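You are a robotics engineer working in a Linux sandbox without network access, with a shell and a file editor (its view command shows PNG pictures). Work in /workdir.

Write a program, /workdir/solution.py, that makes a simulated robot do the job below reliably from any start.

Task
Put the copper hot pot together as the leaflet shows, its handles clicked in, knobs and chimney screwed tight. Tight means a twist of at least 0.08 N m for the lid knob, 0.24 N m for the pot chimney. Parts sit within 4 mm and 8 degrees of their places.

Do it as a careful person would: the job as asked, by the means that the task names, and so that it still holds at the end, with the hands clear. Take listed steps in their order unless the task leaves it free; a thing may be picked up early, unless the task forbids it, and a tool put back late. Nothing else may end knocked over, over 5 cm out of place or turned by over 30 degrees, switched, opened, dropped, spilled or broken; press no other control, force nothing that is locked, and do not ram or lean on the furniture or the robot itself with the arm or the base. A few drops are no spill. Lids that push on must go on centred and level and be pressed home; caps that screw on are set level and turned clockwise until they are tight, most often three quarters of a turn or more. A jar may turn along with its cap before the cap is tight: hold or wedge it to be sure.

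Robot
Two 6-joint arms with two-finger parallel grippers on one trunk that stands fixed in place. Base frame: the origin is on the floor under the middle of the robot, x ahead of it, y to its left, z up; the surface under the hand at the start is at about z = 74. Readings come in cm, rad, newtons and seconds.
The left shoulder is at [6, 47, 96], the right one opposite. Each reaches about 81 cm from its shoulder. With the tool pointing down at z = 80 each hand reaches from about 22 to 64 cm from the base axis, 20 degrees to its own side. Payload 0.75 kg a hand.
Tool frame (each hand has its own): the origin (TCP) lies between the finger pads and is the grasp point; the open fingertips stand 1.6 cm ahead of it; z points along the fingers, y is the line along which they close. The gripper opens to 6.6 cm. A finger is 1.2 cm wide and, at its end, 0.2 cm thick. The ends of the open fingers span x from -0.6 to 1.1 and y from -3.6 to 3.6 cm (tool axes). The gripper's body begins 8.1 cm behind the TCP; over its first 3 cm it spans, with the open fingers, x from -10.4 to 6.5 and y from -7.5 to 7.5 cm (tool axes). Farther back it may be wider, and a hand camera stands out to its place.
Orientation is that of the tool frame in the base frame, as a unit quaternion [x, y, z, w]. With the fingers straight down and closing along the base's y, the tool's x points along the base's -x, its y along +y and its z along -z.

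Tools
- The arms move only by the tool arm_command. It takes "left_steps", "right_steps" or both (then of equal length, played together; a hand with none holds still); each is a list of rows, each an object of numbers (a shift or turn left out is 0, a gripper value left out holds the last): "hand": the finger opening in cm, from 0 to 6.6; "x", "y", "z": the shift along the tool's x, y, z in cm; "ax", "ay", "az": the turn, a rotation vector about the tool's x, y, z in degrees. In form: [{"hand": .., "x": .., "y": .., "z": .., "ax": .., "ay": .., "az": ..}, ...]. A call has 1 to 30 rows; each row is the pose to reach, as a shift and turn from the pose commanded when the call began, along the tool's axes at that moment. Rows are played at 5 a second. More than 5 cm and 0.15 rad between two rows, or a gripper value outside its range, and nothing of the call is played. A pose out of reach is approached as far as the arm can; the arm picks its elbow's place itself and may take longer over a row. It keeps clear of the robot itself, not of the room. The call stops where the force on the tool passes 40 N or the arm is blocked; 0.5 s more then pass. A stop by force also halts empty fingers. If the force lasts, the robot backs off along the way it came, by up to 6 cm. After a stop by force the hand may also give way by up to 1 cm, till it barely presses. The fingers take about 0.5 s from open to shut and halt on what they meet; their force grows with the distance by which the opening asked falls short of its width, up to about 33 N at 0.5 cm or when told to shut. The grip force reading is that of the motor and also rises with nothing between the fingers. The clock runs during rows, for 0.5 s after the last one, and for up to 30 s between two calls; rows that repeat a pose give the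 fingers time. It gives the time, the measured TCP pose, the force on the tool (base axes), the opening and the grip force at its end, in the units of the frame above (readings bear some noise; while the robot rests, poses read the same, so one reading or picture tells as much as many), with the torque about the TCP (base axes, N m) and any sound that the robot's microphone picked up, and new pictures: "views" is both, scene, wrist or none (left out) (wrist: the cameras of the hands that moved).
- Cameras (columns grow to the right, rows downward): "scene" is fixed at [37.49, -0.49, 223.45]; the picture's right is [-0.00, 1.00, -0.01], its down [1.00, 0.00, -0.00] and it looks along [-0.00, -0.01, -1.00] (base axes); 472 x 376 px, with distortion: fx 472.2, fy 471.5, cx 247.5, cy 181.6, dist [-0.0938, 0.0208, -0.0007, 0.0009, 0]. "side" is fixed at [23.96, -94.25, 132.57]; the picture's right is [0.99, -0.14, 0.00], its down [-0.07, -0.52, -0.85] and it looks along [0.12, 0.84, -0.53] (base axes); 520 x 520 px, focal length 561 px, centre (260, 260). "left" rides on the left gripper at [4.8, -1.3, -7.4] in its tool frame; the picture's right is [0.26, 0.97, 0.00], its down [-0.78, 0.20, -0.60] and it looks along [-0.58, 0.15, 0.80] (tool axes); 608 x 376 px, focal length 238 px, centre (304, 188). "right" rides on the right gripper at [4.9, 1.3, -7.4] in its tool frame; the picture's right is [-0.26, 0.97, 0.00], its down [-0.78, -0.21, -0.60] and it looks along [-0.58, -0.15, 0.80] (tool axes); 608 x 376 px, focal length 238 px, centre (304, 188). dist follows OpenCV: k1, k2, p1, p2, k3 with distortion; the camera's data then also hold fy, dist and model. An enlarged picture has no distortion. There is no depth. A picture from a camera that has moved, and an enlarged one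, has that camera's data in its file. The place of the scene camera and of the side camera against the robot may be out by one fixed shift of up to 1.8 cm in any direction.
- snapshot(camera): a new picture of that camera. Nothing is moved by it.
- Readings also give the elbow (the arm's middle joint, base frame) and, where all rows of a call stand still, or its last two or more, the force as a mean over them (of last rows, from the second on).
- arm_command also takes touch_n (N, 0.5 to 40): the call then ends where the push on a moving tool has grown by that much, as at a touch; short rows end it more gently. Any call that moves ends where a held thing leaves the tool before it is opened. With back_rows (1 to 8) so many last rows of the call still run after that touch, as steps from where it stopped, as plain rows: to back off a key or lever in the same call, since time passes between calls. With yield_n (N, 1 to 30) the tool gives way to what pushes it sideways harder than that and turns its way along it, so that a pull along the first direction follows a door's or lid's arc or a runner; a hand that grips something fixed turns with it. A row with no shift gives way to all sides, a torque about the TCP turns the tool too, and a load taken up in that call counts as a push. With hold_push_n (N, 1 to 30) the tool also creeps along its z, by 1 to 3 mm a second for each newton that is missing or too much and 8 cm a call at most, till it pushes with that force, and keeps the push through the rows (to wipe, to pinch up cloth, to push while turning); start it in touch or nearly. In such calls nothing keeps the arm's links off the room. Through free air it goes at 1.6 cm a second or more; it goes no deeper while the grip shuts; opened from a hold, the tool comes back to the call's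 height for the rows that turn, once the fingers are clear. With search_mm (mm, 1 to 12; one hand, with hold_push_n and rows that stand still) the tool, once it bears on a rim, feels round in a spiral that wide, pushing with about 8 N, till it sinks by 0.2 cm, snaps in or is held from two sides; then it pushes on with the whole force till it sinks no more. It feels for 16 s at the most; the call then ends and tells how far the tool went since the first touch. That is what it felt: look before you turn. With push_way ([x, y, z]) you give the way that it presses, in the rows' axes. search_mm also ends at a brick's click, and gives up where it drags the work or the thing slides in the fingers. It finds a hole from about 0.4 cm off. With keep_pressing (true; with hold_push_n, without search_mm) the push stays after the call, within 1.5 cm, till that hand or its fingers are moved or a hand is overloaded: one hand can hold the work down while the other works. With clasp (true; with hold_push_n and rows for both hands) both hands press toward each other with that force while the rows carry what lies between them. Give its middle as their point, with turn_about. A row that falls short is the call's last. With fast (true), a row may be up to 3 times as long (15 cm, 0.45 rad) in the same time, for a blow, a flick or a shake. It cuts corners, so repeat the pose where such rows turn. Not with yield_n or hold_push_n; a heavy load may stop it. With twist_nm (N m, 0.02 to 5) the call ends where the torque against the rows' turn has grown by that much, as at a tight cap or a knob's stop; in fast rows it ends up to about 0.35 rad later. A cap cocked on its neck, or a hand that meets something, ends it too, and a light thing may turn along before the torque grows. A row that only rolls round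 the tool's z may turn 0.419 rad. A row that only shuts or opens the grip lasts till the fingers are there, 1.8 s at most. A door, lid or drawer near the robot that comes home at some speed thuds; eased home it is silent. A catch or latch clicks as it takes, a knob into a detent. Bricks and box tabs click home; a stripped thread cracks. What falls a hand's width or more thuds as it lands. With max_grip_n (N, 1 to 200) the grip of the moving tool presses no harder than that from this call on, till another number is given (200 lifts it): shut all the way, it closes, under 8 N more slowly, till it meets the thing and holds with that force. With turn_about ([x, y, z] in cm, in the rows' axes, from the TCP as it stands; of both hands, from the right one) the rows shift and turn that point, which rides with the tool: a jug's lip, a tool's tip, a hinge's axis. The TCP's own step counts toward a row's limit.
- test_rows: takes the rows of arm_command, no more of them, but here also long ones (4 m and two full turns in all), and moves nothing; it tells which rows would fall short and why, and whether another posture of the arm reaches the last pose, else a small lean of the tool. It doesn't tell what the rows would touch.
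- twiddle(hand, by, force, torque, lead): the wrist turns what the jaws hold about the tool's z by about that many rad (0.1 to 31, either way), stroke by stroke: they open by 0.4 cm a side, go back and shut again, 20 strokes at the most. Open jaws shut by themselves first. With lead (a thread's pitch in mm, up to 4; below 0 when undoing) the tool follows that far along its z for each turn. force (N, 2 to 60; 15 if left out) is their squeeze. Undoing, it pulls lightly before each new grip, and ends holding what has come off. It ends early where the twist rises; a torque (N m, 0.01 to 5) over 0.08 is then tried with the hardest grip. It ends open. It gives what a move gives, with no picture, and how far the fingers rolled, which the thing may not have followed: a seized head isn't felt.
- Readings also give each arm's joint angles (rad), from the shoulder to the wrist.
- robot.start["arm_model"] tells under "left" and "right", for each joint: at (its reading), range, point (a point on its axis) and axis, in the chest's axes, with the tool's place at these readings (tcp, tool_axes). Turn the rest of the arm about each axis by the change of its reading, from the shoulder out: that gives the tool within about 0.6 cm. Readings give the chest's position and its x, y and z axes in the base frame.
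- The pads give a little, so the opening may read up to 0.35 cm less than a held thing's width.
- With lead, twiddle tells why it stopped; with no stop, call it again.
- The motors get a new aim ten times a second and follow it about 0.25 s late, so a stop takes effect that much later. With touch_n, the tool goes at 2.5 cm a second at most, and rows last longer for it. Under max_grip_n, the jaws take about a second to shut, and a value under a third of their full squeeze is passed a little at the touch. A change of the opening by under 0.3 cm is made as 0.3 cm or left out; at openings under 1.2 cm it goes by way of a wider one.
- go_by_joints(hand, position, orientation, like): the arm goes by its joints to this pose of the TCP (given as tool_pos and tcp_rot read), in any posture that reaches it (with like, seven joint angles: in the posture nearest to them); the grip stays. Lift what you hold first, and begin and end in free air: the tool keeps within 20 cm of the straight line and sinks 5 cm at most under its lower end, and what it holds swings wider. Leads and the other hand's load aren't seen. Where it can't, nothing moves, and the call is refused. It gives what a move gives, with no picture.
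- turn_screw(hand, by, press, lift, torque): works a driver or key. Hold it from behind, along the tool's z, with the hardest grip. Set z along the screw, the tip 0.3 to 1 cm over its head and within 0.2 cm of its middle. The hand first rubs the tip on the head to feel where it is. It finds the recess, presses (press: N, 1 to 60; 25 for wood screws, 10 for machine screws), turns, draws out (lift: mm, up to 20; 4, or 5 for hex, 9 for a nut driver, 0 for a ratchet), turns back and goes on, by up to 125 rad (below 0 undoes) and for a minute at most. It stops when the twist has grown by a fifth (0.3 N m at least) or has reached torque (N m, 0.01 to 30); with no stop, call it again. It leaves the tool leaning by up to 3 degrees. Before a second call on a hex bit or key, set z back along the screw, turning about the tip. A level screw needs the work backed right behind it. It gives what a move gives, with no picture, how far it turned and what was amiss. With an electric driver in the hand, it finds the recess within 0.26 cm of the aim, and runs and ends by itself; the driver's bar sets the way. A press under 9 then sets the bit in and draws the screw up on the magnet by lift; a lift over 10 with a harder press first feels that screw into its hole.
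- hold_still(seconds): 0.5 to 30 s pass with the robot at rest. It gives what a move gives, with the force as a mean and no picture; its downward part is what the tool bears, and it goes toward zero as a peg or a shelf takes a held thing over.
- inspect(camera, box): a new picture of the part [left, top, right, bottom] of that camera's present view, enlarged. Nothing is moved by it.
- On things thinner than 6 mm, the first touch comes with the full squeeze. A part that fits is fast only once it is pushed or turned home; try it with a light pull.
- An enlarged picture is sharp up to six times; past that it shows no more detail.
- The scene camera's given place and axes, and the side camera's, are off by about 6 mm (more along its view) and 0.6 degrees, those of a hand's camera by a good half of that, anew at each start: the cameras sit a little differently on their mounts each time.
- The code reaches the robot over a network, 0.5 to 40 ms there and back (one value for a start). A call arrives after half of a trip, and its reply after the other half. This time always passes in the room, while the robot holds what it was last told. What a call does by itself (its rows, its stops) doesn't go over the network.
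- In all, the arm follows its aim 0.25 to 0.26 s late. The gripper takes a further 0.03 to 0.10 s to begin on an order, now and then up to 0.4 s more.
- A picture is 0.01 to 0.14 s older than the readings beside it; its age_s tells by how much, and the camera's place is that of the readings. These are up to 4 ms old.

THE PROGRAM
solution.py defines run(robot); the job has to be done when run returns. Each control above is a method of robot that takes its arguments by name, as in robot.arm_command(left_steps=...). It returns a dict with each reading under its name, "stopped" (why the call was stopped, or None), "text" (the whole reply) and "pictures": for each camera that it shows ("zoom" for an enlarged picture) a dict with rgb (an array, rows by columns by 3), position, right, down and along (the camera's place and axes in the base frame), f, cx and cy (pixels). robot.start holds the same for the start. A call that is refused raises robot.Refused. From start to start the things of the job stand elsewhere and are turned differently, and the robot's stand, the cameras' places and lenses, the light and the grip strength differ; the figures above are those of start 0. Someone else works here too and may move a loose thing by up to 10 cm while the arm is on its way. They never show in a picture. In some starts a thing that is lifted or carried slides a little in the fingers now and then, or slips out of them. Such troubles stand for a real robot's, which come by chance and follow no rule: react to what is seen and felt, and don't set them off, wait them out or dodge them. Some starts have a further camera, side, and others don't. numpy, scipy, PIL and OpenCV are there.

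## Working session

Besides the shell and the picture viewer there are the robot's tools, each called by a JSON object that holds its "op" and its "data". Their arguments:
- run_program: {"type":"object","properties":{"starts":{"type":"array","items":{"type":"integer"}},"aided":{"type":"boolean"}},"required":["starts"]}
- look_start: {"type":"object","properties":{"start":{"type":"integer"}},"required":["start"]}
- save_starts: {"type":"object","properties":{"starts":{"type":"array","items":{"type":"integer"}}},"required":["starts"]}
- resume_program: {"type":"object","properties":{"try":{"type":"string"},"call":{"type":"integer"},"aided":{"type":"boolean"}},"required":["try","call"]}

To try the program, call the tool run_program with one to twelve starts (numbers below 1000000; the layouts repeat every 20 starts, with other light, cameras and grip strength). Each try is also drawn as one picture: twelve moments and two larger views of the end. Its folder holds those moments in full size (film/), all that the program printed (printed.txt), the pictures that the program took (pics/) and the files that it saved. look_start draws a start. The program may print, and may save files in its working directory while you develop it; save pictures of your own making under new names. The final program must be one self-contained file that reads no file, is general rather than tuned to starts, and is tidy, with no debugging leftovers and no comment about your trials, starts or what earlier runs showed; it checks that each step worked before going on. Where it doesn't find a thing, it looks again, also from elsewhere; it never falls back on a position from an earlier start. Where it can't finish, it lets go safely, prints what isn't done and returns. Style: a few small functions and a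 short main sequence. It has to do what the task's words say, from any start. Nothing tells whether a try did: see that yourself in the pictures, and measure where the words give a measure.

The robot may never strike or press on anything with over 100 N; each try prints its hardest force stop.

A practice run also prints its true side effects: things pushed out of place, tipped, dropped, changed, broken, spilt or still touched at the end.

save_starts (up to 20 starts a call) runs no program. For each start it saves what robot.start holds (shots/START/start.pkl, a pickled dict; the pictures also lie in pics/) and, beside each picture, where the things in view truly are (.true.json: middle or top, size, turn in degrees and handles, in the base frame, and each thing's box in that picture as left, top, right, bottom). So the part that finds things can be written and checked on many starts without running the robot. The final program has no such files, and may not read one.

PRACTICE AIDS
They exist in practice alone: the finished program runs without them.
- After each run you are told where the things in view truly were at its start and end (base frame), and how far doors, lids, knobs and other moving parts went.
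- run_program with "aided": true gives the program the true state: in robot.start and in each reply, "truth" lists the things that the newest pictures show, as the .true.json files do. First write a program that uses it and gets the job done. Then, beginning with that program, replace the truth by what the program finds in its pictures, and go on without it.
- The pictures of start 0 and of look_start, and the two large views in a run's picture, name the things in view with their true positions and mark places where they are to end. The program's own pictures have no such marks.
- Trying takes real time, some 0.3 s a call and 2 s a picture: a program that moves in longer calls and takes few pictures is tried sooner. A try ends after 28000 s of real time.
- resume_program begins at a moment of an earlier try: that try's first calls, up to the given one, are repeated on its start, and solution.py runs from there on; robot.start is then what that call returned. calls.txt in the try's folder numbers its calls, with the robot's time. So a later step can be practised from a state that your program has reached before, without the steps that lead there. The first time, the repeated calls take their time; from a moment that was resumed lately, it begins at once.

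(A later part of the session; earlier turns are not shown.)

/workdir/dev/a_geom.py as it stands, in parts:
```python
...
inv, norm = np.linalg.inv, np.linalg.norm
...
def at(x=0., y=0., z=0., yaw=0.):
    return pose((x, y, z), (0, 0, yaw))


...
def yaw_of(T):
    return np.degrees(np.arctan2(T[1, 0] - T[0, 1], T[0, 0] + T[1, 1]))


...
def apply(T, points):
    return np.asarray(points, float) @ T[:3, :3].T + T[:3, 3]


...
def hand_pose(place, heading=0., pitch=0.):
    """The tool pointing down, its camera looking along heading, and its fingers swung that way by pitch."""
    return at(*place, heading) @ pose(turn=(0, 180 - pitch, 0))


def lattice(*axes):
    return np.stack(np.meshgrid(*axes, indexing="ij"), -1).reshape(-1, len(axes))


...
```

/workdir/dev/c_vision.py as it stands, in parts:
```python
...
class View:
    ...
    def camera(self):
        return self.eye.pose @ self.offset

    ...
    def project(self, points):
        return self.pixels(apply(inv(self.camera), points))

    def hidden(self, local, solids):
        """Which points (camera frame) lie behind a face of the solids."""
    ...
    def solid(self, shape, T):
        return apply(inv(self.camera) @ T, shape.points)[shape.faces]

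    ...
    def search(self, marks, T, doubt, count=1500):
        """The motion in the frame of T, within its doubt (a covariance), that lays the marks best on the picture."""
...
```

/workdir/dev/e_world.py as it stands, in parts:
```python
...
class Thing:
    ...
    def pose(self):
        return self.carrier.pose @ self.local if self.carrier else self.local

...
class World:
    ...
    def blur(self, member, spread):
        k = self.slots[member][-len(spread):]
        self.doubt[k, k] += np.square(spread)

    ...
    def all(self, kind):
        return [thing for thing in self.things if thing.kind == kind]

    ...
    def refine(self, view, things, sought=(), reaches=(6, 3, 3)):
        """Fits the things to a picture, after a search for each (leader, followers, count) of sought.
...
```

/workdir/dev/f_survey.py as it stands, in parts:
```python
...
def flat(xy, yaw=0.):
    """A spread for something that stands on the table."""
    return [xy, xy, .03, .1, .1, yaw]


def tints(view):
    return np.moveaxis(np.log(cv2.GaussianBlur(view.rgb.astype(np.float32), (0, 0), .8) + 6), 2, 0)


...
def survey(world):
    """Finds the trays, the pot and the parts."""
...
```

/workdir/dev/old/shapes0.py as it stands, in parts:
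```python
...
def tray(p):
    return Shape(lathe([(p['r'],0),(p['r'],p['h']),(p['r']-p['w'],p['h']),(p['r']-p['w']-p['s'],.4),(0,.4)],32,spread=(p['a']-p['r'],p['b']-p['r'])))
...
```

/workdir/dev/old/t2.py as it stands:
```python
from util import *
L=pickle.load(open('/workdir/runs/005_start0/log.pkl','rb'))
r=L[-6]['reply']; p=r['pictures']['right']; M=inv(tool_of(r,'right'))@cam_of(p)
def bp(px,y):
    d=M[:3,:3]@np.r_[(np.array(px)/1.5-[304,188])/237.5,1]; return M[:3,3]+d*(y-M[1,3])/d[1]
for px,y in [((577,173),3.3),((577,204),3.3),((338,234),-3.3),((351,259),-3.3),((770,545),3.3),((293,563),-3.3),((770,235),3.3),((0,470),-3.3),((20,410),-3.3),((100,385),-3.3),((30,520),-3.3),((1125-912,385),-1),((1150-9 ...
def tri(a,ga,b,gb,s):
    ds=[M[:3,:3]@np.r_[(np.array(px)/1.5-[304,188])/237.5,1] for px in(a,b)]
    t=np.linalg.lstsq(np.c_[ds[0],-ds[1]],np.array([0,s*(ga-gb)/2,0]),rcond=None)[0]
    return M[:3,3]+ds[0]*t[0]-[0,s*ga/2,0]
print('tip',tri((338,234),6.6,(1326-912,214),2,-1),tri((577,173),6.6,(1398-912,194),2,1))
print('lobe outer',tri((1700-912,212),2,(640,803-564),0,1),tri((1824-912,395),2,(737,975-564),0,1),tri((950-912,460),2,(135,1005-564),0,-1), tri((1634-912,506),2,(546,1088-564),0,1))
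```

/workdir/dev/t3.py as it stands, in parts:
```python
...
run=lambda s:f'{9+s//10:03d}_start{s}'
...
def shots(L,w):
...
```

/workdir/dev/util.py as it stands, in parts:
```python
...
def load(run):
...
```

View /workdir/pics/m.png

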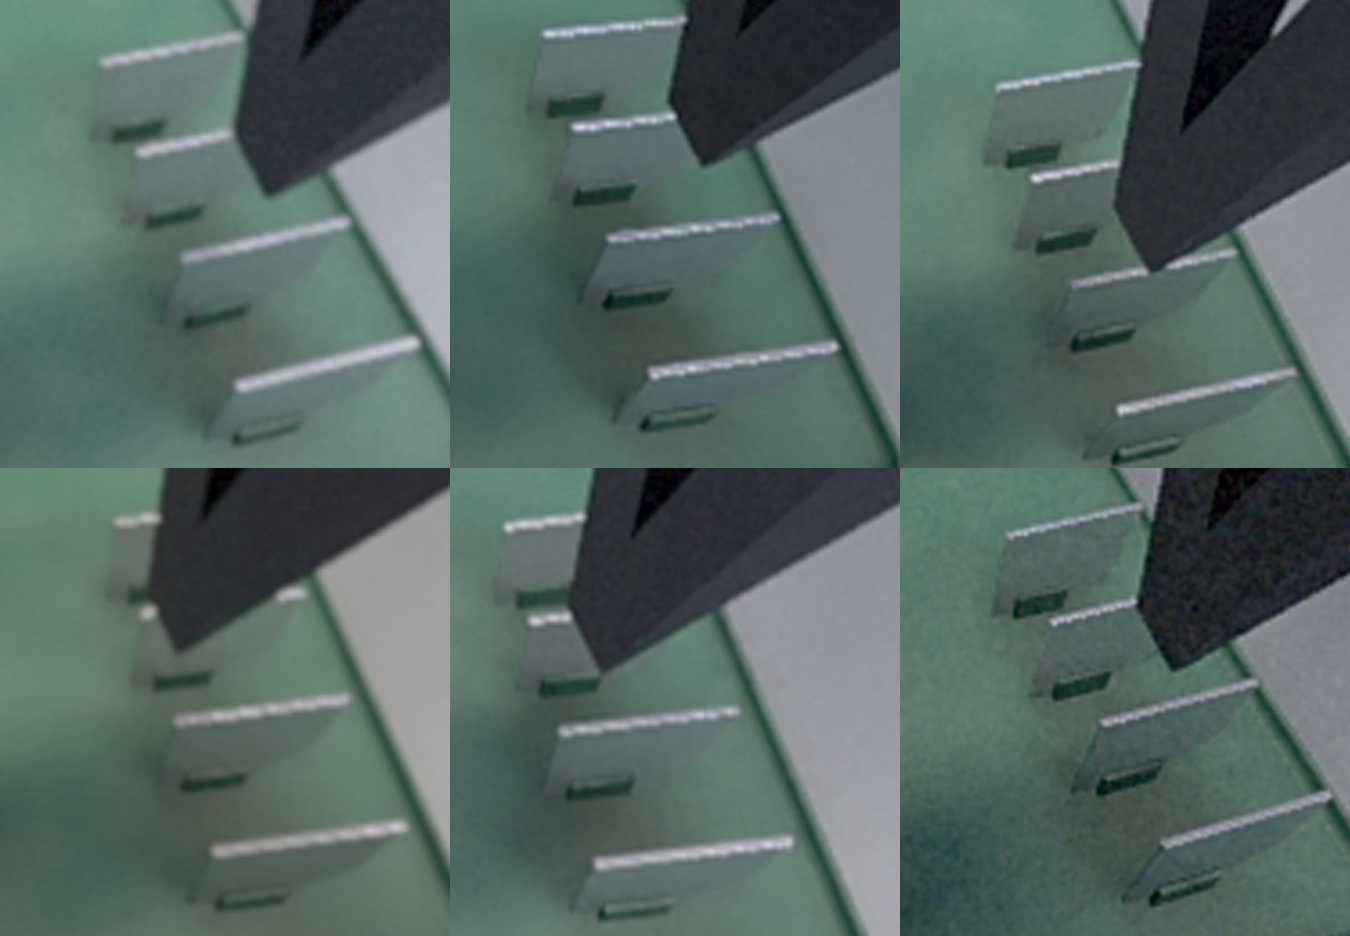

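```bash
cd /workdir
(python3 dev/t2.py 0 1 2 3 4 5 6 7 8 9 > /tmp/a.txt 2>&1 &  python3 dev/t2.py 10 11 12 13 14 15 16 17 18 19 > /tmp/b.txt 2>&1; wait); cat /tmp/a.txt /tmp/b.txt | cut -c1-60 | grep -v '\[\]'
cat > dev/t5.py <<'E'
import sys
sys.path.insert(0,'dev')
from util import *
from t3 import shots,run
R=[]
for s in range(20):
    L=load(run(s)); w=pickle.load(open(f'/tmp/world{s}.pkl','rb'))
    for t in w.things: w.blur(t,flat(.05,.5))
    a,v=next(shots(L,w)); w.refine(v,[a.fingers],[(a.fingers,[a.fingers],600)]); sc=w.refine(v,w.things,[(min(w.all('tray'),key=lambda t:t.pose[1,3]),w.things,5000)])
    solids=[v.solid(t.shape,t.pose) for t in w.things+[a.fingers]]; r,g,b=tints(v)
    for d in w.all('divider'):
        T=d.pose
        if np.sin(np.radians(yaw_of(T)))>0: T=T@at(yaw=180)
        side=np.sign(apply(inv(T),v.camera[:3,3])[1]); out=[]
        for im,P in((r+g+b,lattice([.9,1.2,1.5,1.8],[.4*side],[.2,.4,.6])),(2*g-r-b,np.array([(x,.2*side,z) for x,z in((2.4,.3),(2.4,.6),(2.4,.9),(2.2,.4),(2.2,.7))]))):
            P=apply(T,np.r_[P,P*(-1,1,1)]); uv=v.project(P).astype(np.float32)
            if v.hidden(apply(inv(v.camera),P),solids).any() or (uv<0).any(): out.append(np.nan); continue
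            x=cv2.remap(im,uv[None],None,cv2.INTER_LINEAR).reshape(2,-1).mean(1); out.append(x[0]-x[1])
        R.append(out+[sc.get(d,np.nan)])
R=np.array(R)
for k in range(3): print(np.sort(R[:,k][~np.isnan(R[:,k])]).round(2))
E
python3 dev/t5.py
```

```text
18 19 front 24.9 [('divider', 0.6, 0)] pan 0.68/0.53 divider
[0.8  1.32 1.36 1.52 1.56 1.61 1.63 1.64 1.66 1.74 1.81 1.82 1.83 1.87 1.91 1.92 2.03 2.18 2.2  2.23 2.27 2.3  2.31 2.36 2.4  2.42 2.45 2.46 2.47 2.49 2.54 2.55 2.57
 2.57 2.63 2.63 2.63 2.68 2.69 2.69 2.72 2.74 2.78 2.82 2.82 2.83 2.86 2.86 2.88 2.89 2.92 2.99 3.01 3.01 3.01 3.01 3.02 3.04 3.04 3.08 3.08 3.12 3.13 3.19 3.21 3.25
 3.25 3.25 3.41 3.42 3.46 3.47 3.62 3.82]
[-0.16  0.03  0.05  0.05  0.05  0.08  0.08  0.09  0.09  0.1   0.1   0.1   0.1   0.1   0.11  0.11  0.11  0.11  0.12  0.12  0.12  0.13  0.13  0.13  0.13  0.14  0.14  0.14
  0.14  0.14  0.15  0.15  0.15  0.15  0.15  0.15  0.15  0.16  0.16  0.16  0.16  0.17  0.17  0.18  0.18  0.19  0.19  0.19  0.2   0.2   0.2   0.21  0.21  0.22  0.22  0.22
  0.22  0.22  0.23  0.23  0.24  0.24  0.25  0.25  0.27  0.27  0.28  0.32  0.33  0.34]
[0.15 0.17 0.23 0.27 0.29 0.32 0.33 0.34 0.38 0.39 0.4  0.4  0.4  0.41 0.41 0.42 0.42 0.42 0.42 0.42 0.43 0.44 0.44 0.45 0.46 0.46 0.46 0.46 0.46 0.47 0.47 0.48 0.48
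 0.49 0.49 0.49 0.49 0.5  0.5  0.5  0.5  0.51 0.51 0.51 0.51 0.51 0.52 0.53 0.53 0.53 0.53 0.53 0.53 0.54 0.54 0.54 0.55 0.55 0.55 0.55 0.55 0.56 0.56 0.56 0.56 0.57
 0.57 0.57 0.57 0.57 0.58 0.58 0.59 0.59 0.59 0.61 0.62 0.63 0.64 0.66]
```

```bash
cd /workdir; ls; wc -l dev/*.py
```

```text
dev
mont.py
pics
runs
shots
solution.py
start0
  150 dev/a_geom.py
   53 dev/b_shapes.py
    3 dev/build.py
  149 dev/c_vision.py
  180 dev/d_arm.py
  131 dev/e_world.py
  120 dev/f_survey.py
   28 dev/fake.py
   33 dev/hooks.py
   27 dev/p_probe3.py
   19 dev/plot.py
   14 dev/t1.py
   26 dev/t2.py
   35 dev/t3.py
   14 dev/t4.py
   21 dev/t5.py
   46 dev/util.py
 1049 total
```

```bash
cd /workdir; cat dev/a_geom.py dev/b_shapes.py
```

```text
import copy

import cv2
import numpy as np
from scipy.linalg import block_diag
from scipy.spatial.transform import Rotation

inv, norm = np.linalg.inv, np.linalg.norm
chance = np.random.default_rng(0)


class Mishap(Exception):
    """Something did not go as expected; the step has to be looked at afresh."""


# ---------------------------------------------------------------- poses (cm, degrees)

def pose(shift=(0, 0, 0), turn=(0, 0, 0)):
    """A rigid motion, or rows of them for rows of shifts and turns."""
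    shift, turn = np.broadcast_arrays(shift, turn)
    T = np.tile(np.eye(4), shift.shape[:-1] + (1, 1))
    T[..., :3, :3], T[..., :3, 3] = Rotation.from_rotvec(np.radians(turn)).as_matrix(), shift
    return T


def at(x=0., y=0., z=0., yaw=0.):
    return pose((x, y, z), (0, 0, yaw))


def turn_of(T):
    return np.degrees(Rotation.from_matrix(T[:3, :3]).as_rotvec())


def yaw_of(T):
    return np.degrees(np.arctan2(T[1, 0] - T[0, 1], T[0, 0] + T[1, 1]))


def tilt_of(T):
    return np.degrees(np.arccos(np.clip(T[2, 2], -1, 1)))


def wrap(angle, period=360.):
    return (angle + period / 2) % period - period / 2


def apply(T, points):
    return np.asarray(points, float) @ T[:3, :3].T + T[:3, 3]


def frame_of(axes, origin):
    return pose(origin, Rotation.from_matrix(np.array(axes).T).as_rotvec(degrees=True))


def gap_between(T, goal):
    """Shifts (cm) and turns (rad) along the world's axes that lead from poses to their goals."""
    turn = goal[..., :3, :3] @ np.swapaxes(T[..., :3, :3], -1, -2)
    return np.concatenate([goal[..., :3, 3] - T[..., :3, 3], Rotation.from_matrix(turn).as_rotvec()], -1)


def adjoint(T):
    """Takes a small motion along and about the axes of T to one along and about those of the world."""
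    R = T[:3, :3]
    return np.block([[R, np.radians(np.cross(T[:3, 3], R.T).T)], [np.zeros((3, 3)), R]])


def hand_pose(place, heading=0., pitch=0.):
    """The tool pointing down, its camera looking along heading, and its fingers swung that way by pitch."""
    return at(*place, heading) @ pose(turn=(0, 180 - pitch, 0))


def lattice(*axes):
    return np.stack(np.meshgrid(*axes, indexing="ij"), -1).reshape(-1, len(axes))


def span(half, step):
    n = int(np.ceil(half / step))
    return np.arange(-n, n + 1) * step


# ---------------------------------------------------------------- meshes

def skin(rings, closed=True):
    """Triangles between successive rings of points."""
    m, n = rings.shape[:2]
    i, j = np.mgrid[:m - 1, :n if closed else n - 1].reshape(2, -1)
    a, b = i * n + j, i * n + (j + 1) % n
    return rings.reshape(-1, 3), np.r_[np.c_[a, b, b + n], np.c_[a, b + n, a + n]]


def lathe(profile, n=40, arc=None, spread=(0, 0)):
    """Turns (radius, height) points about z; spread pulls the quarters apart to a rounded rectangle."""
    angle = np.radians(np.linspace(*arc, n) if arc else (np.arange(n) + .5) * 360 / n)
    way = np.c_[np.cos(angle), np.sin(angle)]
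    rings = [np.c_[max(r, 1e-3) * way + np.sign(way) * spread, np.full(n, z)] for r, z in profile]
    return skin(np.array(rings), closed=not arc)


def loft(*outlines):
    """Closed body through convex outlines of equal length."""
    rings = np.array(outlines, float)
    ends = [1e-3 * ring + .999 * ring.mean(0) for ring in rings[[0, -1]]]
    return skin(np.array([ends[0], *rings, ends[1]]))


def plate(outline, y0, y1):
    return loft(*[[(x, y, z) for x, z in outline] for y in (y0, y1)])


def box(x0, x1, y0, y1, z0, z1):
    return plate([(x0, z0), (x1, z0), (x1, z1), (x0, z1)], y0, y1)


def wire(path, radius, n=20):
    """Round bar along a path of (x, z) points."""
    path = np.array([(x, 0, z) for x, z in path])
    along = np.gradient(path, np.r_[0, np.cumsum(norm(np.diff(path, axis=0), axis=1))], axis=0)
    side = np.cross(along / norm(along, axis=1, keepdims=True), (0, 1, 0))
    angle = np.arange(n)[:, None] * 2 * np.pi / n
    return loft(*(path[:, None] + radius * (side[:, None] * np.cos(angle) + np.sin(angle) * (0, 1, 0))))


def put(piece, T):
    return apply(T, piece[0]), piece[1]


class Shape:
    """A mesh with its edges; those that are creases or outlines show in pictures."""

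    def __init__(self, *pieces):
        first = np.cumsum([0] + [len(v) for v, _ in pieces])
        self.points = np.vstack([v for v, _ in pieces])
        self.faces = np.vstack([f + k for (_, f), k in zip(pieces, first)])
        a, b, c = self.points[self.faces.T]
        normal = np.cross(b - a, c - a)
        normal /= norm(normal, axis=1, keepdims=True) + 1e-15
        sides = np.sort(self.faces[:, [0, 1, 1, 2, 2, 0]].reshape(-1, 2), axis=1)
        self.edges, one = np.unique(sides, axis=0, return_index=True)
        other = len(sides) - 1 - np.unique(sides[::-1], axis=0, return_index=True)[1]
        self.normals = normal[one // 3], normal[other // 3]
        self.crease = (one == other) | ((self.normals[0] * self.normals[1]).sum(1) < .93)
        a, b = self.points[self.edges.T]
        cloud = np.vstack([a + share * (b - a) for share in np.linspace(0, 1, 9)])
        self.cloud = cloud[np.unique(np.round(cloud / .8), axis=0, return_index=True)[1]]
        self.middle = (self.points.min(0) + self.points.max(0)) / 2
        self.radius = norm(self.points - self.middle, axis=1).max()

    def lines(self, eye):
        sight = self.points[self.edges[:, 0]] - eye
        one, other = [(n * sight).sum(1) for n in self.normals]
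        return self.edges[self.crease | (one * other < 0)]


# ---------------------------------------------------------------- the kit (each shape stands on z = 0)

def pot_shape():
    """The handles lie along x; the door faces -y."""
    pieces = [lathe([(0, 0), (7.98, 0), (7.98, .4), (0, .4)], 64),
              lathe([(5.38, .4), (5.38, 2.95)], arc=(-58, 238)),
              lathe([(5.38, 2.95), (5.38, 5.05), (7.58, 5.56), (9.64, 7.46), (9.94, 11.15), (10.35, 11.15),
                     (10.35, 11.9), (10.09, 11.9), (10.09, 11.48), (9.59, 11.48), (9.19, 7.5), (7.65, 5.95),
                     (3.68, 5.95), (3.68, 13.03), (3.03, 13.03), (3.03, 14.5), (2.76, 14.5), (2.76, 8.38),
                     (2.14, 8.38), (2.14, 8.1)], 64)]
    socket = lathe([(.8, 9.6), (.8, 10.96), (.5, 10.96), (.38, 10.85), (.38, 9.6)], 24)
    for s in (1, -1):
        pieces += [box(s * 2.32, s * 2.57, -5.95, 3, .4, 1.1), box(s * 9.8, s * 12.25, -3.09, 3.09, 9.17, 9.6),
                   box(s * 9.14, s * 10.3, -.27, .27, 11.48, 12.38), *[put(socket, at(s * 11.43, y)) for y in (2.2, -2.2)]]
        ribs = box(3.6, 4.5, s * .19, s * .43, 5.95, 10.4), box(8.6, 9.5, s * .19, s * .43, 8, 10.47)
        pieces += [put(rib, at(yaw=yaw)) for rib in ribs for yaw in (45, 135, 225, 315)]
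    return Shape(*pieces)


def finger_pieces(gap):
    """Blades and knuckles of the two fingers, in the tool's frame."""
    def slab(*levels):
        return loft(*[[(a, .168 - .101 * z, z), (b, .168 - .101 * z, z), (b, y, z), (a, y, z)] for a, b, y, z in levels])

    pieces = [slab((-.13, .85, .16, 1.6), (-2.47, 2.11, 3.03, -4.8)), slab((-2.47, 2.11, 3.03, -4.8), (-2, 2.3, 3, -7.4)),
              put(lathe([(0, .7), (1, .7), (1, 2.7), (0, 2.7)], 24), pose((1.82, 0, -5.03), (-90, 0, 0)))]
    return [((v + (0, gap / 2, 0)) * (1, s, 1), f) for v, f in pieces for s in (1, -1)]


BEND = [(2.2, 0), (2.2, 1)] + [(.93 + 1.27 * np.cos(a), 3.98 + 1.27 * np.sin(a)) for a in np.linspace(0, np.pi / 2, 7)]
SHAPES = {
    "pot": pot_shape(),
    "tray": Shape(lathe([(1.4, 0), (1.4, .84), (1.15, .84), (.9, .4)], 32, spread=(15.54, 14.55))),
    "pan": Shape(put(lathe([(0, 0), (.55, 0), (.7, .15), (.7, 1.3), (.45, 1.3), (.45, .4)], 24, spread=(1.5, 3.71)), at(0, 3.59)),
                 box(-.75, .75, -8.08, -.8, .02, .22),
                 put(lathe([(.8, .22), (.8, 2.85), (.6, 3.05), (0, 3.05)], 24), at(0, -7.26))),
    "grate": Shape(lathe([(1.8, 0), (2.6, 0), (2.6, .43), (1.8, .43), (1.8, 0)]),
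                   lathe([(.48, .43), (.48, 8.04), (.33, 8.19), (0, 8.19)], 24),
                   *[put(box(-1.82, 1.82, -.3, .3, 0, .43), at(yaw=yaw)) for yaw in (0, 60, 120)]),
    "charcoal": Shape(lathe([(0, 0), (2.05, 0), (2.05, 7.5), (0, 7.5)], 6), lathe([(.58, 7.5), (.58, 7.51)], 24)),
    "divider": Shape(plate([(-2.7, 0), (.7, 0), (2.7, 1.95), (2.7, 5.1), (-2.7, 5.1)], -.13, .13)),
    "handle": Shape(wire(BEND + [(-x, z) for x, z in BEND[::-1]], .39)),
    "lid": Shape(lathe([(9.96, 0), (9.96, .2), (5.53, 1.26), (3.9, 1.63), (3.21, 1.6), (3.21, 1.4), (9.96, 0)], arc=(-177.7, -2.3)),
                 put(lathe([(1.01, .8), (1.01, 1.5), (.28, 1.5), (.28, 2.97), (.18, 3.07), (0, 3.07)], 24), at(0, -6.46))),
    "knob": Shape(lathe([(0, 0), (.98, 0), (.98, 1.05), (1.38, 1.45), (1.38, 2.22), (.9, 2.58), (0, 2.58)], 32)),
    "chimney": Shape(lathe([(3.2, 0), (3.68, 0), (3.68, .36), (3.45, .36), (3.43, 1.5), (2.53, 4.9), (2.53, 6.33),
                            (2.08, 6.33), (2.08, 7.35), (1.85, 7.35), (1.85, 5), (3.2, 1.5), (3.2, 0)])),
    "pipe": Shape(lathe([(2.28, 0), (2.53, 0), (2.53, 4.98), (2.28, 4.98), (2.28, 0)])),
    "cap": Shape(lathe([(0, 0), (2.03, 0), (2.03, .75), (2.78, .75), (2.78, .88), (1.19, 1.4), (.55, 1.47), (.55, 2),
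                        (.88, 2.18), (.88, 3.17), (.59, 3.38), (0, 3.38)])),
}
```

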